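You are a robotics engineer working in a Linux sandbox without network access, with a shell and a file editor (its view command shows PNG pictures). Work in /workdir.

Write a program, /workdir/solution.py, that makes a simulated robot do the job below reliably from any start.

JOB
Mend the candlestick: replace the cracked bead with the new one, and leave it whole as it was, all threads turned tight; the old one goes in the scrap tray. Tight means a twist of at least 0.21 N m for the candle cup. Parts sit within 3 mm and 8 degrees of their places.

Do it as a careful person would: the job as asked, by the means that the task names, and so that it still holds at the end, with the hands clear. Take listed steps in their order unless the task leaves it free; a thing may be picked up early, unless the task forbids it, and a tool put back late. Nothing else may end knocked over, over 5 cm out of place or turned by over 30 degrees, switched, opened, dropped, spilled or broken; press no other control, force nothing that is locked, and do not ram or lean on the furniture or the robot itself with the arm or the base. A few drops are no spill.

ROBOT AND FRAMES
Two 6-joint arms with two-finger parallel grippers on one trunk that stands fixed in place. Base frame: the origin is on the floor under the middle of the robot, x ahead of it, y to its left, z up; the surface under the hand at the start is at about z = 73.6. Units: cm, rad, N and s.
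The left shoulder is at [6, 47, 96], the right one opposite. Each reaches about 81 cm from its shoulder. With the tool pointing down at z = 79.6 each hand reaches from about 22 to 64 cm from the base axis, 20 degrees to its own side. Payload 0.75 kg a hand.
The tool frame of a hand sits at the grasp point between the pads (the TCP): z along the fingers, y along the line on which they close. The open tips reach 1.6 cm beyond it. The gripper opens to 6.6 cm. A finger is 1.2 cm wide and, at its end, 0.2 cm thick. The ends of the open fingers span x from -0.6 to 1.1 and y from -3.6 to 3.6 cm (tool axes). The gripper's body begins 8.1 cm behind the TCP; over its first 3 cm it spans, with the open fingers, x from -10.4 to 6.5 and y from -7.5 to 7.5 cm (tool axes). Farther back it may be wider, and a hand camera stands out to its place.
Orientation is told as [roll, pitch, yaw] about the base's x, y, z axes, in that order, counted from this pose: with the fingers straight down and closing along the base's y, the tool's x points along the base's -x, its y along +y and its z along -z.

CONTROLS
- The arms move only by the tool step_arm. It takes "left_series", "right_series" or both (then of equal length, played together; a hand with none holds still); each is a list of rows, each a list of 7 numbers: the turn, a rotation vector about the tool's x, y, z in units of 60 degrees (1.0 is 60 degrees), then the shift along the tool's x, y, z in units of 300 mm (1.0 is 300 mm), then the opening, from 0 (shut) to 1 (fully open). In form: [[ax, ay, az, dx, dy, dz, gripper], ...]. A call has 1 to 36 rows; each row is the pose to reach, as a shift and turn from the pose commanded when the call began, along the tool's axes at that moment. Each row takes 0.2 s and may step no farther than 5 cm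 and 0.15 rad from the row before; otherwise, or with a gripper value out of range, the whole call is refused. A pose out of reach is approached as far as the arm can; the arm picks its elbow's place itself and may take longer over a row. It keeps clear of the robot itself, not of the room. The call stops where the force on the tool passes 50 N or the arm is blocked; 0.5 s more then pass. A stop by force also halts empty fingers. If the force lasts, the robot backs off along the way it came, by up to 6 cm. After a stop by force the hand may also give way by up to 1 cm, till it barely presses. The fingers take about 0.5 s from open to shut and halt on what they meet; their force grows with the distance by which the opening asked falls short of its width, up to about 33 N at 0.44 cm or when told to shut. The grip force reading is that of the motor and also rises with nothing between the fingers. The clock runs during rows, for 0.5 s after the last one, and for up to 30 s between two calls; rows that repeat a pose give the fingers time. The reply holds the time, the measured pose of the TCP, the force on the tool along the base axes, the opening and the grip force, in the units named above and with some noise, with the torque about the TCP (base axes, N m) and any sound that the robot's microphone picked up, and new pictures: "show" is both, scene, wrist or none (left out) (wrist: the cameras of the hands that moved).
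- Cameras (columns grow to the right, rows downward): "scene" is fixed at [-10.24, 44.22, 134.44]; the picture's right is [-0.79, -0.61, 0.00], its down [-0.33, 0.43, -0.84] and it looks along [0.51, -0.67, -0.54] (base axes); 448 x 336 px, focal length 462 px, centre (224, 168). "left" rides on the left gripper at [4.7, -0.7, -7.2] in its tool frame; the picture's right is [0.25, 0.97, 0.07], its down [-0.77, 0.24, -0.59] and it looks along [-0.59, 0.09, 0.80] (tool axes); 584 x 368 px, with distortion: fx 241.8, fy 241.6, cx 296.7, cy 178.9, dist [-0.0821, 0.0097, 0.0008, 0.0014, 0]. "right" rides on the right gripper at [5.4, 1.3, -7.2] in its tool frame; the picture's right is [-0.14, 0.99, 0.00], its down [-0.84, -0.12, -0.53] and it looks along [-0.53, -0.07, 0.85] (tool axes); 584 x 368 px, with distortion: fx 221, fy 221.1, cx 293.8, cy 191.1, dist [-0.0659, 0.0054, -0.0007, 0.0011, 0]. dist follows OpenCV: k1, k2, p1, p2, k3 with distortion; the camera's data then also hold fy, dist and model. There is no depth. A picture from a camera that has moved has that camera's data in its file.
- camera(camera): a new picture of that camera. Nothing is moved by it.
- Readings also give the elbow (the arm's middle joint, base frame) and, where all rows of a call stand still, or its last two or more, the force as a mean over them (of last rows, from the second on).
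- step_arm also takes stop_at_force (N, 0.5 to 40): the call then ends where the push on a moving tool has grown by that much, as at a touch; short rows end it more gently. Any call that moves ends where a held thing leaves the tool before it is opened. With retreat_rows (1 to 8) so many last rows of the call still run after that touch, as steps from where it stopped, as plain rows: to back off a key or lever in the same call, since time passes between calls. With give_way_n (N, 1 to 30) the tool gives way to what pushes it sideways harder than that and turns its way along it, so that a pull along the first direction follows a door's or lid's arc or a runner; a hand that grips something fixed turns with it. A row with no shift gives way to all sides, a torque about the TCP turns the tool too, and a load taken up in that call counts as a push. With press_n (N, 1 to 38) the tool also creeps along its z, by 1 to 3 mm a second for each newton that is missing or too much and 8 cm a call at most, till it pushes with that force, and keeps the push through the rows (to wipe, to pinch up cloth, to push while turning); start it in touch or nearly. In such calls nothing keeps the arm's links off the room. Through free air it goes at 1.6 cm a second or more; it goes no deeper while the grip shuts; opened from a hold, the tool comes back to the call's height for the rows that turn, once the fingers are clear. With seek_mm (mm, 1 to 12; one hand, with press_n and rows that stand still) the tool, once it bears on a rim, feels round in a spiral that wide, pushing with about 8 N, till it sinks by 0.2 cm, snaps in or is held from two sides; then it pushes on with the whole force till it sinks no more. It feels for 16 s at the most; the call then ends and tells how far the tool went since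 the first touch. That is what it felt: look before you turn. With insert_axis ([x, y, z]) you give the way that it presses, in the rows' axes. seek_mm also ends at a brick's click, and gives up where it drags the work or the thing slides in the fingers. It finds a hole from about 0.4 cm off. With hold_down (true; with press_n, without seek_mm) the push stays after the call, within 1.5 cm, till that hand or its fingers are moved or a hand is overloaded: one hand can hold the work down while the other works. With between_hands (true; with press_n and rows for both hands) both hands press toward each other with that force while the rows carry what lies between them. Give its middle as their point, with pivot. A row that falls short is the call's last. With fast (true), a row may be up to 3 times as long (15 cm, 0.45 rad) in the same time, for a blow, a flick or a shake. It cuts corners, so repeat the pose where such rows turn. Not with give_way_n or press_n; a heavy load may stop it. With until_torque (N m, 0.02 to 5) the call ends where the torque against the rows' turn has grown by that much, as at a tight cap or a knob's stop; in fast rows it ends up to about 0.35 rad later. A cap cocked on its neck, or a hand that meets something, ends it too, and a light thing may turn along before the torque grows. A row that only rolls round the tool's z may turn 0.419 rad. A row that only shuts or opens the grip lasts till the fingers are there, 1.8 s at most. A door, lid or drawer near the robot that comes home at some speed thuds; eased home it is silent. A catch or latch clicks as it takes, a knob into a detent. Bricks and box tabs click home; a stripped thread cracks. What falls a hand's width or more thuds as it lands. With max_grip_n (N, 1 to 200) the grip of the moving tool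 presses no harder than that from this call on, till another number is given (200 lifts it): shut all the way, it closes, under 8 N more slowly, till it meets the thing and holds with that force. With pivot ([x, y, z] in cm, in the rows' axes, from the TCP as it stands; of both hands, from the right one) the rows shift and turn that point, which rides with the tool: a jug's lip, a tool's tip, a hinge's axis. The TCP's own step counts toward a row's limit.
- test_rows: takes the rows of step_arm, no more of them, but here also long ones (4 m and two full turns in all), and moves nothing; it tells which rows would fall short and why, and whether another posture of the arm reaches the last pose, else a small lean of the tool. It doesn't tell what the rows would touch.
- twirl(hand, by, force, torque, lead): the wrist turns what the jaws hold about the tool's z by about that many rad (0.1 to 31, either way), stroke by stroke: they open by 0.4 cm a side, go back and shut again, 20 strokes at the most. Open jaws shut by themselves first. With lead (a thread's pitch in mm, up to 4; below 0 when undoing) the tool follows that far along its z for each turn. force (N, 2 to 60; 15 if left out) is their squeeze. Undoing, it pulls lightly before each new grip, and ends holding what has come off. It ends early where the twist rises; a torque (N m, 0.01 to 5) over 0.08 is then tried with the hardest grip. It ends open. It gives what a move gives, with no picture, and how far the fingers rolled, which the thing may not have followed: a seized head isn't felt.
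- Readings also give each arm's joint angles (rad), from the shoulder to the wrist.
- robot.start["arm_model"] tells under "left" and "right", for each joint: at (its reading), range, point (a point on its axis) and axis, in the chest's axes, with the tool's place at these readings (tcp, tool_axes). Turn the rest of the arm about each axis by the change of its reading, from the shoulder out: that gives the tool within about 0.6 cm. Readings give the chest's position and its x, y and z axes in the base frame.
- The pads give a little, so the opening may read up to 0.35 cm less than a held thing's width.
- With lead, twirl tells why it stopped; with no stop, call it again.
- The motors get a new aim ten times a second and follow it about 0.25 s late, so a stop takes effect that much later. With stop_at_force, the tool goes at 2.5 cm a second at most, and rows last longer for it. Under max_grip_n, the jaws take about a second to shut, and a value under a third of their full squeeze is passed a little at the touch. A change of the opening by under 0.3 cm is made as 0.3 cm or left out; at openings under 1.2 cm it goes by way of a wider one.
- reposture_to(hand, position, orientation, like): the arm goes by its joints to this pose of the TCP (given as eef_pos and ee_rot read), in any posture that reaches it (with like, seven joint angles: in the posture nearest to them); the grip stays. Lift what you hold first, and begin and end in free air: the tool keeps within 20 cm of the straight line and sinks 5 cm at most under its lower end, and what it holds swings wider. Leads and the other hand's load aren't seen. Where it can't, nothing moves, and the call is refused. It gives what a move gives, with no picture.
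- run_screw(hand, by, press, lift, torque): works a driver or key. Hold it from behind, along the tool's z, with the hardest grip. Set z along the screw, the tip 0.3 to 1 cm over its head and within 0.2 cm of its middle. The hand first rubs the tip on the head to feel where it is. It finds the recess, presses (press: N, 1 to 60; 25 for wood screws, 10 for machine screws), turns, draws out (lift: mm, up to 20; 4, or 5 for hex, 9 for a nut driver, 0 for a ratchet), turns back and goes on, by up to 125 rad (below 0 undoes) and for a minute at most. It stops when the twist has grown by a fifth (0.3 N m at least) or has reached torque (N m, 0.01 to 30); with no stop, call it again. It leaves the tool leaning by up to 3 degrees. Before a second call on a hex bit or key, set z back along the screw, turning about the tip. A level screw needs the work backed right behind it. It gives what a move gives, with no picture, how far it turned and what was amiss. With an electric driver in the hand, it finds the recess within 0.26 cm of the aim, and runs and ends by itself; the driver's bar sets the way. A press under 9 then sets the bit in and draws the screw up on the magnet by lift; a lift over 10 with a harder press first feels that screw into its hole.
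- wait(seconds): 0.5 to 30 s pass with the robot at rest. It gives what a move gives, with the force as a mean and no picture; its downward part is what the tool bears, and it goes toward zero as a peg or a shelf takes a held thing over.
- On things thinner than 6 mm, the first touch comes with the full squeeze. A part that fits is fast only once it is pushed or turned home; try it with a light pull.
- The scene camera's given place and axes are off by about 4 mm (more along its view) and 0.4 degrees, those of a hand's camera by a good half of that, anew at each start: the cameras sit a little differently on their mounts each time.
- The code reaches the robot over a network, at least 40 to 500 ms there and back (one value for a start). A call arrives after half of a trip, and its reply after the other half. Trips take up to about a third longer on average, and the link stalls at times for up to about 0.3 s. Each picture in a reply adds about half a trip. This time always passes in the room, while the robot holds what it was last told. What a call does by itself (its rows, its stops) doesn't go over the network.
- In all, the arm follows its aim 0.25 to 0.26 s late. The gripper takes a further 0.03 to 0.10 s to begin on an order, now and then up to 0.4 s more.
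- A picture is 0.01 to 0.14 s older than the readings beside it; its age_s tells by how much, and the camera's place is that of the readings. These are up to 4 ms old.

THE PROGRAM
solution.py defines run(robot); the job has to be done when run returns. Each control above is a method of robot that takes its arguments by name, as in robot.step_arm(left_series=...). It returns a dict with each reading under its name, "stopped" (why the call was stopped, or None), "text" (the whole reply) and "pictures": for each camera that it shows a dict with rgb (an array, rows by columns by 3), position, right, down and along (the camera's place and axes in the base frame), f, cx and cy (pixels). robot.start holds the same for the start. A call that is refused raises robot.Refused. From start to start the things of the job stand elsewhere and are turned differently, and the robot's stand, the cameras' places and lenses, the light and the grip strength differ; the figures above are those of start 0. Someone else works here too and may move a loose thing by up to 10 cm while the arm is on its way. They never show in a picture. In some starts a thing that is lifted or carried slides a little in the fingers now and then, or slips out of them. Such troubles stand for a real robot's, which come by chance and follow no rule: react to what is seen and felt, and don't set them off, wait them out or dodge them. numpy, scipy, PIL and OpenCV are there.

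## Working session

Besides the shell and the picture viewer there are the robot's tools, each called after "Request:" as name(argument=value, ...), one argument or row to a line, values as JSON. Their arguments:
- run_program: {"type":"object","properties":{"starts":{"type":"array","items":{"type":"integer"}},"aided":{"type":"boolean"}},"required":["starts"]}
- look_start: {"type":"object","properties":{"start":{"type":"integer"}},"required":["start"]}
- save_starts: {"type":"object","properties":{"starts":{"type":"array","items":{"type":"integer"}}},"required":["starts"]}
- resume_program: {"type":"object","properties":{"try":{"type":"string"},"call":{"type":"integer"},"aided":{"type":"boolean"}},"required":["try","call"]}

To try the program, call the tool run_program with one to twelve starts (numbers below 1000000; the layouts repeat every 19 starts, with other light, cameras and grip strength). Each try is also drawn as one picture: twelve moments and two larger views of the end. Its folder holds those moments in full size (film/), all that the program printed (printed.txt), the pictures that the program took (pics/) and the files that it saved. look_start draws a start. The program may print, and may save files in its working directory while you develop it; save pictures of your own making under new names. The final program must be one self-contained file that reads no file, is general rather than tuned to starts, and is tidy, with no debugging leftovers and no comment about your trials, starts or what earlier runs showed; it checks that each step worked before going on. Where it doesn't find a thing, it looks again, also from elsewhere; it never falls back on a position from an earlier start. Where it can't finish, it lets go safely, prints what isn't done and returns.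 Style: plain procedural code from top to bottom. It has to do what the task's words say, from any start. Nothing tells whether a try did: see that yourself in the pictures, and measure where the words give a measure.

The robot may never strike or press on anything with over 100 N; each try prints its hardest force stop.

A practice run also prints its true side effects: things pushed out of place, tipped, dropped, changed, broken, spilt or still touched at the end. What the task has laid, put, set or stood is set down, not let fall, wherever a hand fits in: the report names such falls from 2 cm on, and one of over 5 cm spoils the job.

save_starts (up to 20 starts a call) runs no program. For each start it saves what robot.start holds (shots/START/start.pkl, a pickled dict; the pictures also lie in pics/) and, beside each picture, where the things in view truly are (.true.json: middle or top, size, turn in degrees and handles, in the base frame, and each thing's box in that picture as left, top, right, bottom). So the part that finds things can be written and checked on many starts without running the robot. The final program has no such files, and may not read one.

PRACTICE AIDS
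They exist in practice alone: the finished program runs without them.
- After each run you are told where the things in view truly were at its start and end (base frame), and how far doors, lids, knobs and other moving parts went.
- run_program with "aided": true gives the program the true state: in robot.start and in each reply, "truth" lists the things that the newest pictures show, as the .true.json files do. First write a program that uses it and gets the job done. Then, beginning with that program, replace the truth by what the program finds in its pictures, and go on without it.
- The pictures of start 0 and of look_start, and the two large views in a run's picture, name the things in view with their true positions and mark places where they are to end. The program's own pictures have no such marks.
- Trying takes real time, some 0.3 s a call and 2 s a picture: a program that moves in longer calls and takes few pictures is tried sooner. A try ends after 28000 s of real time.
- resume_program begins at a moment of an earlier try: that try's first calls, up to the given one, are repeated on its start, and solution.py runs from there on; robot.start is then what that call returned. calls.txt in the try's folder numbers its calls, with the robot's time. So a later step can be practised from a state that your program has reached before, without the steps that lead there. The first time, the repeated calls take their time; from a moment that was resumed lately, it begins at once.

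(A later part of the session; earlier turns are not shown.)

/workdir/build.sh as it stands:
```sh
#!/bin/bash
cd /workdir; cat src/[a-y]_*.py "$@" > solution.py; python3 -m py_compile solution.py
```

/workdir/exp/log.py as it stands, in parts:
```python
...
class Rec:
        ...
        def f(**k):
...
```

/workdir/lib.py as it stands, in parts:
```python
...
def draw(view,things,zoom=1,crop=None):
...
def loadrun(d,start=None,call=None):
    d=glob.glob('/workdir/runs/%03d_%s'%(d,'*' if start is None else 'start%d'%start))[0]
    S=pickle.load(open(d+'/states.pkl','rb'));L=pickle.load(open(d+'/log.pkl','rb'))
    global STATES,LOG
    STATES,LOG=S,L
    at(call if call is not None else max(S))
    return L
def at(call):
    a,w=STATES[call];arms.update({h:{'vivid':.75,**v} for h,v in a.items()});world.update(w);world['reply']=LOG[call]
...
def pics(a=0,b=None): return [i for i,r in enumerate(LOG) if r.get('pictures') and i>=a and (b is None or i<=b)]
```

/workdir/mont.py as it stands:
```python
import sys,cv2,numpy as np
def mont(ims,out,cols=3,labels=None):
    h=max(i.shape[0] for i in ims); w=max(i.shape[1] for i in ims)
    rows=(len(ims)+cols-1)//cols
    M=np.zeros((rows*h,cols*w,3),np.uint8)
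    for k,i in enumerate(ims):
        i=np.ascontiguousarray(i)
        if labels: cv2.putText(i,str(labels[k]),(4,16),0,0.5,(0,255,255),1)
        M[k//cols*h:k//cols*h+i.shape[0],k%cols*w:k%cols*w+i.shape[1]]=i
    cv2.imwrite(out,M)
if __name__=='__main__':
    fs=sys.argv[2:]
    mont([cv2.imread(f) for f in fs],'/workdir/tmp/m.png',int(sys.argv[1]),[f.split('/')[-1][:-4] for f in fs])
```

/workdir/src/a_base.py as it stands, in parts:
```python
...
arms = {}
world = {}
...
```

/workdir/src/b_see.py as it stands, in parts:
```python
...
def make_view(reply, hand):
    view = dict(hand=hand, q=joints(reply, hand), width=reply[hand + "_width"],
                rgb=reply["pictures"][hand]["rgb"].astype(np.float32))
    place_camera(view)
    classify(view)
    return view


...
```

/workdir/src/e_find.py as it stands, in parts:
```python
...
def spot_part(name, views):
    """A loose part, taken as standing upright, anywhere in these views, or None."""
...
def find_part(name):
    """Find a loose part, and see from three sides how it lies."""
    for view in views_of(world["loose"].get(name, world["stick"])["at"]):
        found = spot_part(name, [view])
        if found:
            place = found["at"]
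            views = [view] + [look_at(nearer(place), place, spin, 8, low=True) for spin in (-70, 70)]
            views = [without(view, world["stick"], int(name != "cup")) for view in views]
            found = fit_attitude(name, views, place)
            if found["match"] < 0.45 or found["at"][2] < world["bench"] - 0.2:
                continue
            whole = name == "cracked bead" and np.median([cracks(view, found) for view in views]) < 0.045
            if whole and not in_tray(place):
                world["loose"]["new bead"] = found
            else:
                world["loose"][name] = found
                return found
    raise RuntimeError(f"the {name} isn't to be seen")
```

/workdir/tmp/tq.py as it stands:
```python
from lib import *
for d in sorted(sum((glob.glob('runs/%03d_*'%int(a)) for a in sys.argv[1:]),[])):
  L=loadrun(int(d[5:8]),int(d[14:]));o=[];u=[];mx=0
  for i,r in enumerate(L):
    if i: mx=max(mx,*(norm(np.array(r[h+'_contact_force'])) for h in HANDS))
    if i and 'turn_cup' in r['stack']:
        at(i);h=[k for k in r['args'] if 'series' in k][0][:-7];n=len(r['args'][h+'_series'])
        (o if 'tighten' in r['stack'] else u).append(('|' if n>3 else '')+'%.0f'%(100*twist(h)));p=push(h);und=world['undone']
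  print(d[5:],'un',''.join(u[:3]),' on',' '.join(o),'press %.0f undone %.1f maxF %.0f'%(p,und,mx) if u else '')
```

```bash
cd /workdir && sed -i "s#'src/#'#" tmp/e.py && python3 tmp/e.py; ./build.sh exp/log.py; awk 'length>120{print FILENAME": "FNR": "length}' src/*.py; diff -rq src old/src4; cat > tmp/v.py <<'E'
from lib import *
L=loadrun(22,117)
P=pics(1,38);V=[]
at(31)
for c in P:
    h=[k for k in L[c]['pictures']][0];V.append(make_view(L[c],h))
t=time.time();f=spot_part('new bead',V,25);print(len(V),f['at'],f['match'],time.time()-t)
world['loose']={'x':f}
for n in ('new bead','blue bead','cup'):
    t=time.time();f=spot_part(n,V,25);print(f and (f['at'],f['match']),time.time()-t)
E
python3 tmp/v.py
```

```text
Files src/b_see.py and old/src4/b_see.py differ
Files src/d_survey.py and old/src4/d_survey.py differ
Files src/e_find.py and old/src4/e_find.py differ
Files src/f_plan.py and old/src4/f_plan.py differ
Files src/g_handle.py and old/src4/g_handle.py differ
16 [34.89  4.32 75.69] 0.905829596412556 1.922722339630127
(array([63.49, -3.7 , 75.18]), np.float64(0.4112676056338028)) 1.3671066761016846
None 1.258894920349121
(array([62.85, -3.88, 76.39]), np.float64(0.32386363636363635)) 5.595262050628662
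```

```bash
cd /workdir && cat > tmp/e.py <<'E'
from tmp.ed import *
sub('e_find.py','''    """(view, place) wherever the part seems to lie. Beyond the board stands a leaflet with drawings of the parts,
    so that comes last, and takes all views together."""''','''    """(view, place, match that would confirm it) wherever the part seems to lie. Beyond the board stands a leaflet
    with drawings of the parts, so the search goes there last, with all views together."""''')
sub('e_find.py','''            yield view, found["at"]
''','''            yield view, found["at"], 0.45
''')
sub('e_find.py','''found["at"]), found["at"]
''','''found["at"]), found["at"], 0.55
''')
sub('e_find.py','for first, place in','for first, place, enough in')
sub('e_find.py','found["match"] < 0.45 or','found["match"] < enough or')
E
python3 tmp/e.py; ./build.sh exp/log.py
```

```text
(no output)
```

Request:
run_program(
  starts=[117,121,125,126,127,128,130,132,141,137,136,160],
)

```text
start 117: the program ran to its end; ended at 1199 s after 489 calls; force stops 0; side effects: none; picture: runs/023_start117/film.png
truly, at the start (base frame, cm): candlestick foot middle [38.5, -13.0, 80.7], turned -88.0 degrees; brass spacer middle [38.5, -13.0, 77.5], turned -88.0 degrees; large blue bead middle [38.5, -13.0, 79.3], turned -88.0 degrees; new bead middle [34.7, 4.0, 75.8], turned -70.0 degrees; large blue bead middle [38.5, -13.0, 84.9], turned -88.0 degrees; candle cup middle [38.5, -13.0, 88.0], turned -88.0 degrees; cracked bead middle [38.5, -13.0, 82.1], turned -88.0 degrees; scrap tray top [51.6, -7.0, 74.7], turned 49.0 degrees; repair board middle [40.1, -9.4, 73.9], turned -83.0 degrees; scrap tray middle [51.6, -7.0, 75.6], turned 49.0 degrees; label middle [42.1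, 23.6, 78.5], turned -87.0 degrees; label feeder middle [48.3, 23.9, 78.4], turned -87.0 degrees; mailer right inner wall middle [32.3, 34.0, 73.6], turned to -0.0 degrees (shut 90.0, open 0.0); mailer right lid wing middle [49.6, 33.4, 73.6], turned to 0.0 degrees (shut 90.0, open 0.0); mailer right wall top middle [33.6, 36.5, 73.6], turned to -0.0 degrees (shut 90.0, open 0.0); mailer right back ear middle [42.1, 36.3, 73.6], turned to 0.0 degrees (shut 90.0, open 0.0)
truly, at the end (base frame, cm): candlestick foot middle [38.6, -13.0, 80.7], turned -89.0 degrees; brass spacer middle [38.5, -13.0, 77.5], turned -89.0 degrees; large blue bead middle [38.5, -13.0, 79.3], turned -89.0 degrees; new bead middle [38.5, -13.0, 82.1], turned -85.0 degrees; large blue bead middle [38.5, -13.0, 84.8], turned 157.0 degrees; candle cup middle [38.6, -13.0, 88.0], turned 102.0 degrees; cracked bead middle [51.7, -7.2, 76.2], turned -92.0 degrees; scrap tray top [51.7, -7.0, 74.7], turned 49.0 degrees; mailer right back ear middle [42.1, 36.3, 73.6], turned to 0.0 degrees (shut 90.0, open 0.0); label middle [42.1, 23.6, 78.5], turned -87.0 degrees; mailer back wall middle [47.1, 45.6, 73.6], turned to -0.0 degrees (shut 90.0, open 0.0); mailer right inner wall middle [32.3, 34.0, 73.6], turned to -0.0 degrees (shut 90.0, open 0.0); mailer right lid wing middle [49.6, 33.4, 73.6], turned to 0.0 degrees (shut 90.0, open 0.0); mailer lid middle [53.9, 42.1, 73.6], turned to -0.0 degrees (shut 90.0, open 0.0); label feeder middle [48.3, 23.9, 78.4], turned -87.0 degrees; mailer tuck flap middle [60.4, 38.7, 73.6], turned to -0.0 degrees (shut 90.0, open 0.0)
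truly, parts that move: mailer right inner wall turns from 90 (shut) to 0 (open) degrees: -0 at the start, -0 to -0 on the way, -0 at the end; mailer right lid wing turns from 90 (shut) to 0 (open) degrees: 0 at the start, 0 to 0 on the way, 0 at the end; mailer right wall top turns from 90 (shut) to 0 (open) degrees: -0 at the start, -0 to -0 on the way, -0 at the end; mailer right back ear turns from 90 (shut) to 0 (open) degrees: 0 at the start, 0 to 0 on the way, 0 at the end; mailer back wall turns from 90 (shut) to 0 (open) degrees: -0 at the start, -0 to -0 on the way, -0 at the end; mailer lid turns from 90 (shut) to 0 (open) degrees: -0 at the start, -0 to -0 on the way, -0 at the end; mailer tuck flap turns from 90 (shut) to 0 (open) degrees: -0 at the start, -0 to -0 on the way, -0 at the end; mailer right front ear turns from 90 (shut) to 0 (open) degrees: -0 at the start, -0 to -0 on the way, -0 at the end
Trying to thread the new bead: the new bead isn't where it lay.
The candlestick is mended.
real 975 cpu 18

start 121: the program ran to its end; ended at 1080 s after 466 calls; force stops 0; side effects: none; picture: runs/023_start121/film.png
truly, at the start (base frame, cm): candlestick foot middle [36.0, -12.9, 82.0], turned -59.0 degrees; brass spacer middle [36.0, -12.9, 78.9], turned -59.0 degrees; large blue bead middle [36.0, -12.9, 80.6], turned -59.0 degrees; new bead middle [32.2, 3.4, 77.1], turned -81.0 degrees; large blue bead middle [36.0, -12.9, 86.2], turned -59.0 degrees; candle cup middle [36.0, -12.9, 89.3], turned -59.0 degrees; cracked bead middle [36.0, -12.9, 83.4], turned -59.0 degrees; scrap tray top [36.9, -26.5, 76.0], turned 159.0 degrees; repair board middle [33.7, -11.5, 75.2], turned -87.0 degrees; label middle [33.8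, 25.8, 79.9], turned -86.0 degrees; label feeder middle [40.0, 26.3, 79.8], turned -86.0 degrees; scrap tray middle [36.9, -26.5, 77.0], turned 159.0 degrees; candlestick leaflet middle [66.3, -0.4, 88.1], turned -82.0 degrees
truly, at the end (base frame, cm): candlestick foot middle [36.5, -13.0, 82.0], turned -58.0 degrees; brass spacer middle [36.6, -13.0, 78.9], turned -58.0 degrees; large blue bead middle [36.5, -13.0, 80.6], turned -58.0 degrees; new bead middle [36.5, -13.0, 83.4], turned -36.0 degrees; large blue bead middle [36.6, -13.0, 86.2], turned -86.0 degrees; candle cup middle [36.5, -13.0, 89.3], turned -166.0 degrees; cracked bead middle [37.4, -26.4, 77.5], turned -72.0 degrees; scrap tray top [37.1, -26.7, 76.0], turned 158.0 degrees; mailer right inner wall middle [36.7, 42.4, 75.0], turned to -0.0 degrees (shut 90.0, open 0.0); mailer right wall top middle [35.7, 45.1, 75.0], turned to -0.0 degrees (shut 90.0, open 0.0); label middle [33.8, 25.8, 79.9], turned -86.0 degrees; mailer right outer wall middle [34.6, 47.8, 75.0], turned to -0.0 degrees (shut 90.0, open 0.0); label feeder middle [40.0, 26.3, 79.8], turned -86.0 degrees; mailer right back ear middle [41.4, 51.3, 75.0], turned to 0.0 degrees (shut 90.0, open 0.0); mailer right front ear middle [27.2, 45.7, 75.0], turned to -0.0 degrees (shut 90.0, open 0.0); scrap tray middle [37.1, -26.7, 77.0], turned 158.0 degrees
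truly, parts that move: mailer right inner wall turns from 90 (shut) to 0 (open) degrees: -0 at the start, -0 to -0 on the way, -0 at the end; mailer right wall top turns from 90 (shut) to 0 (open) degrees: -0 at the start, -0 to -0 on the way, -0 at the end; mailer right outer wall turns from 90 (shut) to 0 (open) degrees: -0 at the start, -0 to -0 on the way, -0 at the end; mailer right back ear turns from 90 (shut) to 0 (open) degrees: 0 at the start, 0 to 0 on the way, 0 at the end; mailer right front ear turns from 90 (shut) to 0 (open) degrees: -0 at the start, -0 to -0 on the way, -0 at the end
The candlestick is mended.
real 909 cpu 16

start 125: the program ran to its end; ended at 1037 s after 507 calls; force stops 0; side effects: none; picture: runs/023_start125/film.png
truly, at the start (base frame, cm): candlestick foot middle [41.0, -11.0, 81.2], turned -72.0 degrees; brass spacer middle [41.0, -11.0, 77.9], turned -72.0 degrees; large blue bead middle [41.0, -11.0, 79.7], turned -72.0 degrees; new bead middle [38.0, -0.3, 76.0], turned -86.0 degrees; large blue bead middle [41.0, -11.0, 85.5], turned -72.0 degrees; candle cup middle [41.0, -11.0, 88.8], turned -72.0 degrees; cracked bead middle [41.0, -11.0, 82.6], turned -72.0 degrees; scrap tray top [39.7, -23.6, 74.9], turned -161.0 degrees; label middle [40.1, 18.4, 78.7], turned -88.0 degrees; scrap tray middle [39.7, -23.6, 75.7], turned -161.0 degrees; label feeder middle [46.3, 18.6, 78.6], turned -88.0 degrees; repair board middle [39.6, -13.3, 74.1], turned -82.0 degrees; mailer right lid wing middle [40.1, 30.5, 73.8], turned to 0.0 degrees (shut 90.0, open 0.0); mailer right inner wall middle [22.9, 32.2, 73.8], turned to -0.0 degrees (shut 90.0, open 0.0); mailer right back ear middle [32.8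, 33.9, 73.8], turned to 0.0 degrees (shut 90.0, open 0.0)
truly, at the end (base frame, cm): candlestick foot middle [41.4, -11.0, 81.2], turned -115.0 degrees; brass spacer middle [41.4, -11.1, 77.9], turned -115.0 degrees; large blue bead middle [41.4, -11.1, 79.7], turned -115.0 degrees; new bead middle [41.4, -10.9, 82.6], turned -78.0 degrees; large blue bead middle [41.4, -11.0, 85.5], turned -84.0 degrees; candle cup middle [41.4, -11.0, 88.8], turned -112.0 degrees; cracked bead middle [39.9, -23.5, 76.4], turned 157.0 degrees; scrap tray top [39.9, -23.5, 74.9], turned -161.0 degrees; mailer back wall middle [38.4, 42.9, 73.8], turned to -0.0 degrees (shut 90.0, open 0.0); mailer lid middle [45.0, 38.9, 73.8], turned to -0.0 degrees (shut 90.0, open 0.0); mailer middle [31.7, 46.9, 73.8], turned -121.0 degrees; mailer right back ear middle [32.8, 33.9, 73.8], turned to 0.0 degrees (shut 90.0, open 0.0); mailer left back ear middle [43.7, 52.0, 73.8], turned to 0.0 degrees (shut 90.0, open 0.0); mailer right lid wing middle [40.1, 30.5, 73.8], turned to 0.0 degrees (shut 90.0, open 0.0); mailer left lid wing middle [50.1, 47.2, 73.8], turned to 0.0 degrees (shut 90.0, open 0.0); mailer right outer wall middle [25.9, 37.2, 73.8], turned to -0.0 degrees (shut 90.0, open 0.0)
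truly, parts that move: mailer right lid wing turns from 90 (shut) to 0 (open) degrees: 0 at the start, 0 to 0 on the way, 0 at the end; mailer right inner wall turns from 90 (shut) to 0 (open) degrees: -0 at the start, -0 to -0 on the way, -0 at the end; mailer right back ear turns from 90 (shut) to 0 (open) degrees: 0 at the start, 0 to 0 on the way, 0 at the end; mailer right wall top turns from 90 (shut) to 0 (open) degrees: -0 at the start, -0 to -0 on the way, -0 at the end; mailer right outer wall turns from 90 (shut) to 0 (open) degrees: -0 at the start, -0 to -0 on the way, -0 at the end; mailer tuck flap turns from 90 (shut) to 0 (open) degrees: -0 at the start, -0 to -0 on the way, -0 at the end; mailer lid turns from 90 (shut) to 0 (open) degrees: -0 at the start, -0 to -0 on the way, -0 at the end; mailer back wall turns from 90 (shut) to 0 (open) degrees: -0 at the start, -0 to -0 on the way, -0 at the end
The candlestick is mended.
real 1004 cpu 17

start 126: the program ran to its end; ended at 1159 s after 527 calls; force stops 0; side effects: none; picture: runs/023_start126/film.png
truly, at the start (base frame, cm): candlestick foot middle [37.9, -8.4, 80.9], turned -120.0 degrees; brass spacer middle [37.9, -8.4, 77.7], turned -120.0 degrees; large blue bead middle [37.9, -8.4, 79.5], turned -120.0 degrees; new bead middle [36.2, 2.8, 75.9], turned -100.0 degrees; large blue bead middle [37.9, -8.4, 85.1], turned -120.0 degrees; candle cup middle [37.9, -8.4, 88.3], turned -120.0 degrees; cracked bead middle [37.9, -8.4, 82.3], turned -120.0 degrees; scrap tray top [37.6, -21.8, 74.8], turned -93.0 degrees; repair board middle [35.6, -11.0, 74.0], turned -86.0 degrees; label middle [35.3, 22.4, 78.6], turned -90.0 degrees; label feeder middle [41.5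, 22.4, 78.4], turned -90.0 degrees; candlestick leaflet middle [62.5, 0.6, 86.8], turned -92.0 degrees; scrap tray middle [37.6, -21.8, 75.7], turned -93.0 degrees
truly, at the end (base frame, cm): candlestick foot middle [37.8, -8.4, 80.9], turned -121.0 degrees; brass spacer middle [37.8, -8.4, 77.7], turned -121.0 degrees; large blue bead middle [37.8, -8.4, 79.5], turned -121.0 degrees; new bead middle [37.8, -8.4, 82.3], turned -51.0 degrees; large blue bead middle [37.8, -8.4, 85.1], turned -121.0 degrees; candle cup middle [37.8, -8.4, 88.3], turned 105.0 degrees; cracked bead middle [37.5, -21.6, 76.3], turned -157.0 degrees; scrap tray top [37.7, -21.6, 74.8], turned -93.0 degrees; label middle [35.3, 22.4, 78.6], turned -90.0 degrees; label feeder middle [41.5, 22.4, 78.4], turned -90.0 degrees; scrap tray middle [37.7, -21.6, 75.7], turned -93.0 degrees; repair board middle [35.6, -10.8, 74.0], turned -86.0 degrees
truly, parts that move: mailer right inner wall turns from 90 (shut) to 0 (open) degrees: -0 at the start, -0 to -0 on the way, -0 at the end; mailer right lid wing turns from 90 (shut) to 0 (open) degrees: 0 at the start, 0 to 0 on the way, 0 at the end; mailer right back ear turns from 90 (shut) to 0 (open) degrees: 0 at the start, 0 to 0 on the way, 0 at the end; mailer lid turns from 90 (shut) to 0 (open) degrees: -0 at the start, -0 to -0 on the way, -0 at the end; mailer tuck flap turns from 90 (shut) to 0 (open) degrees: -0 at the start, -0 to -0 on the way, -0 at the end; mailer left lid wing turns from 90 (shut) to 0 (open) degrees: 0 at the start, 0 to 0 on the way, 0 at the end; mailer right outer wall turns from 90 (shut) to 0 (open) degrees: -0 at the start, -0 to -0 on the way, -0 at the end; mailer back wall turns from 90 (shut) to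 0 (open) degrees: -0 at the start, -0 to -0 on the way, -0 at the end
Trying to take off the cracked bead: the cracked bead slipped out of the fingers.
The candlestick is mended.
real 1025 cpu 21

start 127: the program ran to its end; ended at 1200 s after 508 calls; force stops 0; side effects: none; picture: runs/023_start127/film.png
truly, at the start (base frame, cm): candlestick foot middle [40.1, -7.8, 80.6], turned -41.0 degrees; brass spacer middle [40.1, -7.8, 77.2], turned -41.0 degrees; large blue bead middle [40.1, -7.8, 79.1], turned -41.0 degrees; new bead middle [35.0, 1.5, 75.4], turned -74.0 degrees; large blue bead middle [40.1, -7.8, 84.9], turned -41.0 degrees; candle cup middle [40.1, -7.8, 88.2], turned -41.0 degrees; cracked bead middle [40.1, -7.8, 82.0], turned -41.0 degrees; scrap tray top [43.6, -28.7, 74.3], turned 106.0 degrees; scrap tray middle [43.6, -28.7, 75.2], turned 106.0 degrees; label middle [35.2, 23.6, 78.1], turned -86.0 degrees; repair board middle [36.3, -13.9, 73.5], turned -83.0 degrees; label feeder middle [41.4, 24.0, 78.0], turned -86.0 degrees; mailer right inner wall middle [18.9, 31.6, 73.2], turned to -0.0 degrees (shut 90.0, open 0.0); candlestick leaflet middle [71.7, -12.0, 86.4], turned -102.0 degrees
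truly, at the end (base frame, cm): candlestick foot middle [40.5, -7.0, 80.6], turned -54.0 degrees; brass spacer middle [40.5, -7.0, 77.2], turned -54.0 degrees; large blue bead middle [40.5, -6.9, 79.1], turned -54.0 degrees; new bead middle [40.4, -7.0, 82.0], turned -128.0 degrees; large blue bead middle [40.5, -7.0, 84.9], turned -55.0 degrees; candle cup middle [40.5, -7.0, 88.2], turned -87.0 degrees; cracked bead middle [43.8, -28.6, 75.8], turned -62.0 degrees; scrap tray top [43.7, -28.6, 74.3], turned 106.0 degrees; label middle [35.2, 23.6, 78.1], turned -86.0 degrees; scrap tray middle [43.7, -28.6, 75.2], turned 106.0 degrees; label feeder middle [41.4, 24.0, 78.0], turned -86.0 degrees; mailer leaflet middle [67.9, 54.7, 86.4], turned -86.0 degrees; repair board middle [36.4, -13.8, 73.5], turned -83.0 degrees
truly, parts that move: mailer right inner wall turns from 90 (shut) to 0 (open) degrees: -0 at the start, -0 to -0 on the way, -0 at the end; mailer right lid wing turns from 90 (shut) to 0 (open) degrees: 0 at the start, 0 to 0 on the way, 0 at the end; mailer right wall top turns from 90 (shut) to 0 (open) degrees: -0 at the start, -0 to -0 on the way, -0 at the end; mailer right back ear turns from 90 (shut) to 0 (open) degrees: 0 at the start, 0 to 0 on the way, 0 at the end; mailer tuck flap turns from 90 (shut) to 0 (open) degrees: -0 at the start, -0 to -0 on the way, -0 at the end; mailer back wall turns from 90 (shut) to 0 (open) degrees: -0 at the start, -0 to -0 on the way, -0 at the end; mailer left outer wall turns from 90 (shut) to 0 (open) degrees: -0 at the start, -0 to -0 on the way, -0 at the end; mailer lid turns from 90 (shut) to 0 (open) degrees: -0 at the start, -0 to -0 on the way, -0 at the end
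Trying to thread the new bead: the new bead isn't where it lay.
The candlestick is mended.
real 970 cpu 18

start 128: the program ran to its end; ended at 1158 s after 343 calls; force stops 0; side effects: none; picture: runs/023_start128/film.png
truly, at the start (base frame, cm): candlestick foot middle [37.9, -6.0, 81.4], turned -76.0 degrees; brass spacer middle [37.9, -6.0, 78.1], turned -76.0 degrees; large blue bead middle [37.9, -6.0, 79.9], turned -76.0 degrees; new bead middle [31.9, 5.4, 76.2], turned -78.0 degrees; large blue bead middle [37.9, -6.0, 85.8], turned -76.0 degrees; candle cup middle [37.9, -6.0, 89.1], turned -76.0 degrees; cracked bead middle [37.9, -6.0, 82.8], turned -76.0 degrees; scrap tray top [35.3, -19.1, 75.1], turned -160.0 degrees; label middle [35.5, 22.6, 78.9], turned -92.0 degrees; label feeder middle [41.7, 22.4, 78.8], turned -92.0 degrees; scrap tray middle [35.3, -19.1, 76.0], turned -160.0 degrees; repair board middle [31.2, -10.3, 74.3], turned -93.0 degrees; candlestick leaflet middle [60.6, -3.3, 87.1], turned -86.0 degrees; mailer right lid wing middle [37.0, 32.9, 74.0], turned to 0.0 degrees (shut 90.0, open 0.0); mailer tuck flap middle [49.2, 32.4, 74.0], turned to -0.0 degrees (shut 90.0, open 0.0); mailer right back ear middle [31.8, 39.0, 74.0], turned to 0.0 degrees (shut 90.0, open 0.0)
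truly, at the end (base frame, cm): candlestick foot middle [37.9, -6.0, 81.4], turned -76.0 degrees; brass spacer middle [37.9, -6.0, 78.1], turned -76.0 degrees; large blue bead middle [37.9, -6.0, 79.9], turned -76.0 degrees; new bead middle [31.9, 5.4, 76.2], turned -78.0 degrees; large blue bead middle [37.9, -6.0, 85.8], turned -76.0 degrees; candle cup middle [37.9, -6.0, 89.1], turned -76.0 degrees; cracked bead middle [37.9, -6.0, 82.8], turned -76.0 degrees; scrap tray top [35.3, -19.1, 75.1], turned -160.0 degrees; mailer back wall middle [40.6, 44.8, 74.0], turned to -0.0 degrees (shut 90.0, open 0.0); mailer right back ear middle [31.8, 39.0, 74.0], turned to 0.0 degrees (shut 90.0, open 0.0); mailer lid middle [45.0, 38.5, 74.0], turned to -0.0 degrees (shut 90.0, open 0.0); mailer middle [36.2, 51.3, 74.0], turned -145.0 degrees; mailer right lid wing middle [37.0, 32.9, 74.0], turned to 0.0 degrees (shut 90.0, open 0.0); mailer right outer wall middle [26.9, 44.8, 74.0], turned to -0.0 degrees (shut 90.0, open 0.0); label middle [35.5, 22.6, 78.9], turned -92.0 degrees; mailer right wall top middle [24.5, 43.2, 74.0], turned to -0.0 degrees (shut 90.0, open 0.0)
truly, parts that move: mailer right lid wing turns from 90 (shut) to 0 (open) degrees: 0 at the start, 0 to 0 on the way, 0 at the end; mailer tuck flap turns from 90 (shut) to 0 (open) degrees: -0 at the start, -0 to -0 on the way, -0 at the end; mailer right back ear turns from 90 (shut) to 0 (open) degrees: 0 at the start, 0 to 0 on the way, 0 at the end; mailer right inner wall turns from 90 (shut) to 0 (open) degrees: -0 at the start, -0 to -0 on the way, -0 at the end; mailer lid turns from 90 (shut) to 0 (open) degrees: -0 at the start, -0 to -0 on the way, -0 at the end; mailer back wall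 turns from 90 (shut) to 0 (open) degrees: -0 at the start, -0 to -0 on the way, -0 at the end; mailer right outer wall turns from 90 (shut) to 0 (open) degrees: -0 at the start, -0 to -0 on the way, -0 at the end; mailer left back ear turns from 90 (shut) to 0 (open) degrees: 0 at the start, 0 to 0 on the way, 0 at the end
Trying to find the scrap tray: the scrap tray isn't to be seen.
Trying to find the scrap tray: the scrap tray isn't to be seen.
Trying to find the scrap tray: the scrap tray isn't to be seen.
Trying to find the scrap tray: the scrap tray isn't to be seen.
Trying to find the scrap tray: the scrap tray isn't to be seen.
Trying to find the scrap tray: the scrap tray isn't to be seen.
Not done: find the scrap tray, find the new bead, unscrew the cup, see the cup on the bench, take off the upper blue bead, see the blue bead on the bench, take off the cracked bead, put the cracked bead in the tray, thread the new bead, thread the blue bead, screw the cup on tight.
real 519 cpu 14

start 130: the program ran to its end; ended at 1093 s after 491 calls; force stops 0; side effects: none; picture: runs/023_start130/film.png
truly, at the start (base frame, cm): candlestick foot middle [35.8, 1.9, 80.7], turned -117.0 degrees; brass spacer middle [35.8, 1.9, 77.6], turned -117.0 degrees; large blue bead middle [35.8, 1.9, 79.3], turned -117.0 degrees; new bead middle [35.9, 10.7, 75.8], turned -94.0 degrees; large blue bead middle [35.8, 1.9, 84.8], turned -117.0 degrees; candle cup middle [35.8, 1.9, 88.0], turned -117.0 degrees; cracked bead middle [35.8, 1.9, 82.1], turned -117.0 degrees; scrap tray top [36.3, -14.1, 74.7], turned -175.0 degrees; label middle [35.3, 25.2, 78.6], turned -85.0 degrees; label feeder middle [41.5, 25.7, 78.5], turned -85.0 degrees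; scrap tray middle [36.3, -14.1, 75.5], turned -175.0 degrees; repair board middle [34.6, -4.9, 73.9], turned -85.0 degrees; mailer right inner wall middle [38.0, 39.9, 73.7], turned to -0.0 degrees (shut 90.0, open 0.0); mailer right wall top middle [35.9, 41.8, 73.7], turned to -0.0 degrees (shut 90.0, open 0.0); mailer right front ear middle [28.0, 38.9, 73.7], turned to -0.0 degrees (shut 90.0, open 0.0); mailer right outer wall middle [33.8, 43.9, 73.7], turned to -0.0 degrees (shut 90.0, open 0.0)
truly, at the end (base frame, cm): candlestick foot middle [36.4, 2.0, 80.7], turned -120.0 degrees; brass spacer middle [36.4, 2.0, 77.6], turned -120.0 degrees; large blue bead middle [36.4, 2.0, 79.3], turned -119.0 degrees; new bead middle [36.4, 2.0, 82.1], turned 105.0 degrees; large blue bead middle [36.4, 2.1, 84.8], turned -119.0 degrees; candle cup middle [36.4, 2.0, 88.0], turned -45.0 degrees; cracked bead middle [36.5, -14.3, 76.2], turned -94.0 degrees; scrap tray top [36.4, -14.2, 74.7], turned -175.0 degrees; mailer right wall top middle [35.9, 41.8, 73.7], turned to -0.0 degrees (shut 90.0, open 0.0); mailer right inner wall middle [38.0, 39.9, 73.7], turned to -0.0 degrees (shut 90.0, open 0.0); mailer right outer wall middle [33.8, 43.9, 73.7], turned to -0.0 degrees (shut 90.0, open 0.0); label middle [35.3, 25.2, 78.6], turned -85.0 degrees; mailer right back ear middle [38.5, 49.9, 73.7], turned to 0.0 degrees (shut 90.0, open 0.0); mailer right front ear middle [28.0, 38.9, 73.7], turned to -0.0 degrees (shut 90.0, open 0.0); label feeder middle [41.5, 25.7, 78.5], turned -85.0 degrees; mailer middle [25.7, 51.7, 73.7], turned -44.0 degrees
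truly, parts that move: mailer right inner wall turns from 90 (shut) to 0 (open) degrees: -0 at the start, -0 to -0 on the way, -0 at the end; mailer right wall top turns from 90 (shut) to 0 (open) degrees: -0 at the start, -0 to -0 on the way, -0 at the end; mailer right front ear turns from 90 (shut) to 0 (open) degrees: -0 at the start, -0 to -0 on the way, -0 at the end; mailer right outer wall turns from 90 (shut) to 0 (open) degrees: -0 at the start, -0 to -0 on the way, -0 at the end; mailer right back ear turns from 90 (shut) to 0 (open) degrees: 0 at the start, 0 to 0 on the way, 0 at the end; mailer right lid wing turns from 90 (shut) to 0 (open) degrees: 0 at the start, 0 to 0 on the way, 0 at the end; mailer front wall turns from 90 (shut) to 0 (open) degrees: 0 at the start, 0 to 0 on the way, 0 at the end
The candlestick is mended.
real 945 cpu 18

start 132: the program ran to its end; ended at 1068 s after 472 calls; force stops 0; side effects: none; picture: runs/023_start132/film.png
truly, at the start (base frame, cm): candlestick foot middle [37.4, -9.7, 80.4], turned -101.0 degrees; brass spacer middle [37.4, -9.7, 77.2], turned -101.0 degrees; large blue bead middle [37.4, -9.7, 79.0], turned -101.0 degrees; new bead middle [37.9, 0.6, 75.4], turned -106.0 degrees; large blue bead middle [37.4, -9.7, 84.7], turned -101.0 degrees; candle cup middle [37.4, -9.7, 87.8], turned -101.0 degrees; cracked bead middle [37.4, -9.7, 81.8], turned -101.0 degrees; scrap tray top [40.8, -29.5, 74.4], turned -8.0 degrees; label middle [39.6, 20.2, 78.1], turned -90.0 degrees; repair board middle [37.7, -15.7, 73.5], turned -88.0 degrees; label feeder middle [45.8, 20.1, 78.0], turned -90.0 degrees; candlestick leaflet middle [66.3, -0.7, 86.4], turned -84.0 degrees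; scrap tray middle [40.8, -29.5, 75.3], turned -8.0 degrees; mailer right inner wall middle [35.2, 28.4, 73.2], turned to -0.0 degrees (shut 90.0, open 0.0); mailer right wall top middle [35.3, 31.3, 73.2], turned to -0.0 degrees (shut 90.0, open 0.0); mailer right outer wall middle [35.4, 34.2, 73.2], turned to -0.0 degrees (shut 90.0, open 0.0)
truly, at the end (base frame, cm): candlestick foot middle [37.9, -9.3, 80.4], turned -105.0 degrees; brass spacer middle [37.8, -9.3, 77.2], turned -105.0 degrees; large blue bead middle [37.9, -9.4, 79.0], turned -105.0 degrees; new bead middle [37.9, -9.3, 81.8], turned -61.0 degrees; large blue bead middle [37.9, -9.3, 84.6], turned -105.0 degrees; candle cup middle [37.9, -9.3, 87.8], turned 22.0 degrees; cracked bead middle [41.1, -29.1, 75.9], turned -62.0 degrees; scrap tray top [41.1, -29.4, 74.3], turned -8.0 degrees; mailer right back ear middle [43.1, 34.7, 73.2], turned to 0.0 degrees (shut 90.0, open 0.0); scrap tray middle [41.1, -29.4, 75.3], turned -8.0 degrees; mailer right inner wall middle [35.2, 28.4, 73.2], turned to -0.0 degrees (shut 90.0, open 0.0); mailer lid middle [51.3, 45.0, 73.2], turned to -0.0 degrees (shut 90.0, open 0.0); label middle [39.6, 20.2, 78.1], turned -90.0 degrees; mailer right lid wing middle [51.1, 35.2, 73.2], turned to 0.0 degrees (shut 90.0, open 0.0); label feeder middle [45.8, 20.1, 78.0], turned -90.0 degrees; mailer tuck flap middle [58.6, 44.7, 73.2], turned to -0.0 degrees (shut 90.0, open 0.0)
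truly, parts that move: mailer right inner wall turns from 90 (shut) to 0 (open) degrees: -0 at the start, -0 to -0 on the way, -0 at the end; mailer right wall top turns from 90 (shut) to 0 (open) degrees: -0 at the start, -0 to -0 on the way, -0 at the end; mailer right outer wall turns from 90 (shut) to 0 (open) degrees: -0 at the start, -0 to -0 on the way, -0 at the end; mailer right front ear turns from 90 (shut) to 0 (open) degrees: -0 at the start, -0 to -0 on the way, -0 at the end; mailer right back ear turns from 90 (shut) to 0 (open) degrees: 0 at the start, 0 to 0 on the way, 0 at the end; mailer right lid wing turns from 90 (shut) to 0 (open) degrees: 0 at the start, 0 to 0 on the way, 0 at the end; mailer lid turns from 90 (shut) to 0 (open) degrees: -0 at the start, -0 to -0 on the way, -0 at the end; mailer tuck flap turns from 90 (shut) to 0 (open) degrees: -0 at the start, -0 to -0 on the way, -0 at the end
The candlestick is mended.
real 950 cpu 18

start 141: the program ran to its end; ended at 1283 s after 562 calls; force stops 0; side effects: none; picture: runs/023_start141/film.png
truly, at the start (base frame, cm): candlestick foot middle [42.0, -0.8, 81.2], turned -69.0 degrees; brass spacer middle [42.0, -0.8, 77.8], turned -69.0 degrees; large blue bead middle [42.0, -0.8, 79.6], turned -69.0 degrees; new bead middle [36.7, 8.3, 75.9], turned -37.0 degrees; large blue bead middle [42.0, -0.8, 85.6], turned -69.0 degrees; candle cup middle [42.0, -0.8, 88.9], turned -69.0 degrees; cracked bead middle [42.0, -0.8, 82.6], turned -69.0 degrees; scrap tray top [57.6, 4.6, 74.7], turned -61.0 degrees; label middle [28.0, 24.3, 78.5], turned -45.0 degrees; label feeder middle [32.4, 28.7, 78.4], turned -45.0 degrees; repair board middle [49.7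, -1.5, 73.9], turned -40.0 degrees; scrap tray middle [57.6, 4.6, 75.6], turned -61.0 degrees; mailer right lid wing middle [24.6, 39.1, 73.6], turned to 0.0 degrees (shut 90.0, open 0.0); candlestick leaflet middle [64.9, 27.5, 86.7], turned -46.0 degrees
truly, at the end (base frame, cm): candlestick foot middle [40.5, -3.2, 81.2], turned -84.0 degrees; brass spacer middle [40.5, -3.3, 77.8], turned -85.0 degrees; large blue bead middle [40.5, -3.3, 79.6], turned -85.0 degrees; new bead middle [40.5, -3.3, 82.6], turned -29.0 degrees; large blue bead middle [40.5, -3.3, 85.6], turned 158.0 degrees; candle cup middle [40.5, -3.2, 88.9], turned 62.0 degrees; cracked bead middle [57.7, 4.6, 76.3], turned -24.0 degrees; scrap tray top [57.6, 4.7, 74.7], turned -61.0 degrees; label feeder middle [32.4, 28.7, 78.4], turned -45.0 degrees; label middle [28.0, 24.3, 78.5], turned -45.0 degrees; candlestick leaflet middle [64.9, 27.5, 86.7], turned -46.0 degrees; mailer right inner wall middle [18.0, 23.1, 73.6], turned to -0.0 degrees (shut 90.0, open 0.0)
truly, parts that move: mailer right lid wing turns from 90 (shut) to 0 (open) degrees: 0 at the start, 0 to 0 on the way, 0 at the end; mailer lid turns from 90 (shut) to 0 (open) degrees: -0 at the start, -0 to -0 on the way, -0 at the end; mailer tuck flap turns from 90 (shut) to 0 (open) degrees: -0 at the start, -0 to -0 on the way, -0 at the end; mailer right inner wall turns from 90 (shut) to 0 (open) degrees: -0 at the start, -0 to -0 on the way, -0 at the end; mailer right back ear turns from 90 (shut) to 0 (open) degrees: 0 at the start, 0 to 0 on the way, 0 at the end; mailer right wall top turns from 90 (shut) to 0 (open) degrees: -0 at the start, -0 to -0 on the way, -0 at the end; mailer back wall turns from 90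 (shut) to 0 (open) degrees: -0 at the start, -0 to -0 on the way, -0 at the end; mailer right outer wall turns from 90 (shut) to 0 (open) degrees: -0 at the start, -0 to -0 on the way, -0 at the end
The candlestick is mended.
real 1184 cpu 18

start 137: the program ran to its end; ended at 1160 s after 560 calls; force stops 0; side effects: none; picture: runs/023_start137/film.png
truly, at the start (base frame, cm): candlestick foot middle [41.7, -1.6, 80.4], turned -61.0 degrees; brass spacer middle [41.7, -1.6, 77.2], turned -61.0 degrees; large blue bead middle [41.7, -1.6, 79.0], turned -61.0 degrees; new bead middle [43.9, 6.6, 75.4], turned -81.0 degrees; large blue bead middle [41.7, -1.6, 84.6], turned -61.0 degrees; candle cup middle [41.7, -1.6, 87.8], turned -61.0 degrees; cracked bead middle [41.7, -1.6, 81.8], turned -61.0 degrees; scrap tray top [48.3, -18.0, 74.3], turned -155.0 degrees; label middle [43.3, 22.7, 78.1], turned -88.0 degrees; scrap tray middle [48.3, -18.0, 75.1], turned -155.0 degrees; label feeder middle [49.5, 22.9, 78.0], turned -88.0 degrees; repair board middle [44.8, -7.4, 73.5], turned -93.0 degrees; mailer right front ear middle [40.4, 40.5, 73.2], turned to -0.0 degrees (shut 90.0, open 0.0); candlestick leaflet middle [71.6, -0.3, 86.3], turned -86.0 degrees
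truly, at the end (base frame, cm): candlestick foot middle [40.4, -2.9, 80.4], turned -59.0 degrees; brass spacer middle [40.3, -3.0, 77.2], turned -59.0 degrees; large blue bead middle [40.4, -3.0, 79.0], turned -59.0 degrees; new bead middle [40.4, -3.0, 81.8], turned -69.0 degrees; large blue bead middle [40.4, -3.0, 84.6], turned 32.0 degrees; candle cup middle [40.4, -2.9, 87.8], turned 69.0 degrees; cracked bead middle [48.4, -18.1, 75.8], turned -131.0 degrees; scrap tray top [48.4, -17.9, 74.3], turned -155.0 degrees; mailer right front ear middle [40.4, 40.5, 73.2], turned to -0.0 degrees (shut 90.0, open 0.0); mailer right outer wall middle [47.1, 44.2, 73.2], turned to -0.0 degrees (shut 90.0, open 0.0); mailer right wall top middle [48.7, 41.8, 73.2], turned to -0.0 degrees (shut 90.0, open 0.0); label middle [43.3, 22.7, 78.1], turned -88.0 degrees; mailer right inner wall middle [50.4, 39.5, 73.2], turned to -0.0 degrees (shut 90.0, open 0.0); label feeder middle [49.5, 22.9, 78.0], turned -88.0 degrees; scrap tray middle [48.4, -17.9, 75.1], turned -155.0 degrees
truly, parts that move: mailer right front ear turns from 90 (shut) to 0 (open) degrees: -0 at the start, -0 to -0 on the way, -0 at the end; mailer right inner wall turns from 90 (shut) to 0 (open) degrees: -0 at the start, -0 to -0 on the way, -0 at the end; mailer right wall top turns from 90 (shut) to 0 (open) degrees: -0 at the start, -0 to -0 on the way, -0 at the end; mailer right outer wall turns from 90 (shut) to 0 (open) degrees: -0 at the start, -0 to -0 on the way, -0 at the end; mailer front wall turns from 90 (shut) to 0 (open) degrees: 0 at the start, 0 to 0 on the way, 0 at the end; mailer back wall turns from 90 (shut) to 0 (open) degrees: -0 at the start, -0 to -0 on the way, -0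 at the end; mailer right back ear turns from 90 (shut) to 0 (open) degrees: 0 at the start, 0 to 0 on the way, 0 at the end
The candlestick is mended.
real 986 cpu 19

start 136: the program ran to its end; ended at 1156 s after 479 calls; force stops 0; side effects: none; picture: runs/023_start136/film.png
truly, at the start (base frame, cm): candlestick foot middle [38.5, -13.0, 80.7], turned -88.0 degrees; brass spacer middle [38.5, -13.0, 77.5], turned -88.0 degrees; large blue bead middle [38.5, -13.0, 79.3], turned -88.0 degrees; new bead middle [34.7, 4.0, 75.8], turned -70.0 degrees; large blue bead middle [38.5, -13.0, 84.9], turned -88.0 degrees; candle cup middle [38.5, -13.0, 88.0], turned -88.0 degrees; cracked bead middle [38.5, -13.0, 82.1], turned -88.0 degrees; scrap tray top [51.6, -7.0, 74.7], turned 49.0 degrees; label middle [42.1, 23.6, 78.5], turned -87.0 degrees; repair board middle [40.1, -9.4, 73.9], turned -83.0 degrees; scrap tray middle [51.6, -7.0, 75.6], turned 49.0 degrees; label feeder middle [48.3, 23.9, 78.4], turned -87.0 degrees; mailer right inner wall middle [32.3, 34.0, 73.6], turned to -0.0 degrees (shut 90.0, open 0.0)
truly, at the end (base frame, cm): candlestick foot middle [38.5, -12.8, 80.7], turned -87.0 degrees; brass spacer middle [38.5, -12.9, 77.5], turned -87.0 degrees; large blue bead middle [38.5, -12.9, 79.3], turned -88.0 degrees; new bead middle [38.5, -12.9, 82.1], turned -116.0 degrees; large blue bead middle [38.5, -12.9, 84.8], turned -82.0 degrees; candle cup middle [38.5, -12.8, 88.0], turned 73.0 degrees; cracked bead middle [51.6, -7.2, 76.2], turned -91.0 degrees; scrap tray top [51.7, -6.9, 74.7], turned 49.0 degrees; label middle [42.1, 23.6, 78.5], turned -87.0 degrees; label feeder middle [48.3,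 23.9, 78.4], turned -87.0 degrees; repair board middle [40.2, -9.3, 73.9], turned -83.0 degrees
truly, parts that move: mailer right inner wall turns from 90 (shut) to 0 (open) degrees: -0 at the start, -0 to -0 on the way, -0 at the end; mailer right wall top turns from 90 (shut) to 0 (open) degrees: -0 at the start, -0 to -0 on the way, -0 at the end; mailer right back ear turns from 90 (shut) to 0 (open) degrees: 0 at the start, 0 to 0 on the way, 0 at the end; mailer right outer wall turns from 90 (shut) to 0 (open) degrees: -0 at the start, -0 to -0 on the way, -0 at the end; mailer right lid wing turns from 90 (shut) to 0 (open) degrees: 0 at the start, 0 to 0 on the way, 0 at the end; mailer back wall turns from 90 (shut) to 0 (open) degrees: -0 at the start, -0 to -0 on the way, -0 at the end; mailer lid turns from 90 (shut) to 0 (open) degrees: -0 at the start, -0 to -0 on the way, -0 at the end; mailer tuck flap turns from 90 (shut) to 0 (open) degrees: -0 at the start, -0 to -0 on the way, -0 at the end
The candlestick is mended.
real 986 cpu 17

start 160: the program ran to its end; ended at 1151 s after 551 calls; force stops 0; side effects: none; picture: runs/023_start160/film.png
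truly, at the start (base frame, cm): candlestick foot middle [42.0, -0.8, 81.2], turned -69.0 degrees; brass spacer middle [42.0, -0.8, 77.8], turned -69.0 degrees; large blue bead middle [42.0, -0.8, 79.6], turned -69.0 degrees; new bead middle [36.7, 8.3, 75.9], turned -37.0 degrees; large blue bead middle [42.0, -0.8, 85.6], turned -69.0 degrees; candle cup middle [42.0, -0.8, 88.9], turned -69.0 degrees; cracked bead middle [42.0, -0.8, 82.6], turned -69.0 degrees; scrap tray top [57.6, 4.6, 74.7], turned -61.0 degrees; label middle [28.0, 24.3, 78.5], turned -45.0 degrees; label feeder middle [32.4, 28.7, 78.4], turned -45.0 degrees; repair board middle [49.7, -1.5, 73.9], turned -40.0 degrees; scrap tray middle [57.6, 4.6, 75.6], turned -61.0 degrees; mailer right back ear middle [19.2, 33.1, 73.6], turned to 0.0 degrees (shut 90.0, open 0.0); candlestick leaflet middle [64.9, 27.5, 86.7], turned -46.0 degrees; mailer right lid wing middle [24.6, 39.1, 73.6], turned to 0.0 degrees (shut 90.0, open 0.0)
truly, at the end (base frame, cm): candlestick foot middle [40.5, -1.9, 81.2], turned -70.0 degrees; brass spacer middle [40.5, -1.9, 77.8], turned -70.0 degrees; large blue bead middle [40.4, -1.9, 79.6], turned -70.0 degrees; new bead middle [40.5, -1.9, 82.6], turned -17.0 degrees; large blue bead middle [40.4, -1.8, 85.6], turned 169.0 degrees; candle cup middle [40.5, -1.9, 88.9], turned 110.0 degrees; cracked bead middle [57.7, 4.6, 76.3], turned -22.0 degrees; scrap tray top [57.6, 4.8, 74.7], turned -61.0 degrees; label feeder middle [32.4, 28.7, 78.4], turned -45.0 degrees; label middle [28.0, 24.3, 78.5], turned -45.0 degrees; candlestick leaflet middle [64.9, 27.5, 86.7], turned -46.0 degrees; mailer right inner wall middle [18.0, 23.1, 73.6], turned to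 -0.0 degrees (shut 90.0, open 0.0)
truly, parts that move: mailer right back ear turns from 90 (shut) to 0 (open) degrees: 0 at the start, 0 to 0 on the way, 0 at the end; mailer right lid wing turns from 90 (shut) to 0 (open) degrees: 0 at the start, 0 to 0 on the way, 0 at the end; mailer lid turns from 90 (shut) to 0 (open) degrees: -0 at the start, -0 to -0 on the way, -0 at the end; mailer right inner wall turns from 90 (shut) to 0 (open) degrees: -0 at the start, -0 to -0 on the way, -0 at the end; mailer right wall top turns from 90 (shut) to 0 (open) degrees: -0 at the start, -0 to -0 on the way, -0 at the end; mailer right outer wall turns from 90 (shut) to 0 (open) degrees: -0 at the start, -0 to -0 on the way, -0 at the end; mailer tuck flap turns from 90 (shut) to 0 (open) degrees: -0 at the start, -0 to -0 on the way, -0 at the end; mailer back wall turns from 90 (shut) to 0 (open) degrees: -0 at the start, -0 to -0 on the way, -0 at the end
Trying to screw the cup on tight: the cup isn't where it lay.
The candlestick is mended.
real 1015 cpu 18
```

```bash
cd /workdir && python3 tmp/tq.py 23; cat > tmp/v.py <<'E'
from lib import *
L=loadrun(23,128)
P=pics(20,45)[:6];ims=[]
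for c in P:
    at(max(c,26));h=[k for k in L[c]['pictures']][0];v=make_view(L[c],h);print(c,h,arms[h]['white'],arms[h]['hues'],arms[h]['vivid'],len(world['rim']))
    ims+=[draw(v,[]),cv2.cvtColor((v['red']*v['free']*255).astype(np.uint8),cv2.COLOR_GRAY2BGR)]
mont([cv2.resize(i,None,fx=.7,fy=.7,interpolation=cv2.INTER_AREA) for i in ims],'tmp/a.png',4)
E
python3 tmp/v.py
```

```text
023_start117 un |-3|-10|-6  on |5 |5 |6 |6 |-1 |-20 27 31 31 34 39 press 11 undone 1.6 maxF 16
023_start121 un |-4|-6|-2  on |8 |3 |3 |9 |-18 32 32 39 press 8 undone 9.2 maxF 14
023_start125 un |-1|1|-4  on |-4 |3 |7 |5 |13 |-17 25 28 30 32 31 23 37 40 press 10 undone 4.3 maxF 19
023_start126 un |-2|-4|-5  on |2 |7 |2 |9 |7 |-22 22 27 26 30 31 39 press 11 undone 3.3 maxF 18
023_start127 un |-2|-3|-0  on |1 |-1 |0 |5 |15 18 20 26 27 33 36 press 14 undone 4.5 maxF 18
023_start128 un   on  
023_start130 un |-4|-2|-3  on |5 |-3 |-1 |1 |-14 20 24 28 30 37 press 13 undone 5.2 maxF 16
023_start132 un |-3|0|-1  on |5 |1 |-2 |-1 |-14 23 25 33 25 37 press 11 undone 7.3 maxF 25
023_start136 un |-7|-3|-4  on |-0 |5 |2 |5 |2 |-18 30 22 34 37 press 11 undone 1.7 maxF 22
023_start137 un |-3|-5|-0  on |1 |4 |3 |1 |6 |-19 27 28 30 31 39 press 12 undone 4.3 maxF 16
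023_start141 un |-6|1|-1  on |8 |2 |-1 |4 |5 |-17 16 26 26 32 35 34 press 17 undone 1.0 maxF 18
023_start160 un |-7|-1|-6  on |5 |4 |3 |2 |1 |-18 19 27 31 34 34 press 10 undone 1.3 maxF 18
20 right [1.1  1.05 0.86] [np.float32(25.098469), np.float32(44.517876)] 0.6954843 32
23 right [1.1  1.05 0.86] [np.float32(25.098469), np.float32(44.517876)] 0.6954843 32
25 right [1.1  1.05 0.86] [np.float32(25.098469), np.float32(44.517876)] 0.6954843 32
27 right [1.1  1.05 0.86] [np.float32(25.098469), np.float32(44.517876)] 0.6954843 32
29 right [1.1  1.05 0.86] [np.float32(25.098469), np.float32(44.517876)] 0.6954843 32
31 right [1.1  1.05 0.86] [np.float32(25.098469), np.float32(44.517876)] 0.6954843 32
```

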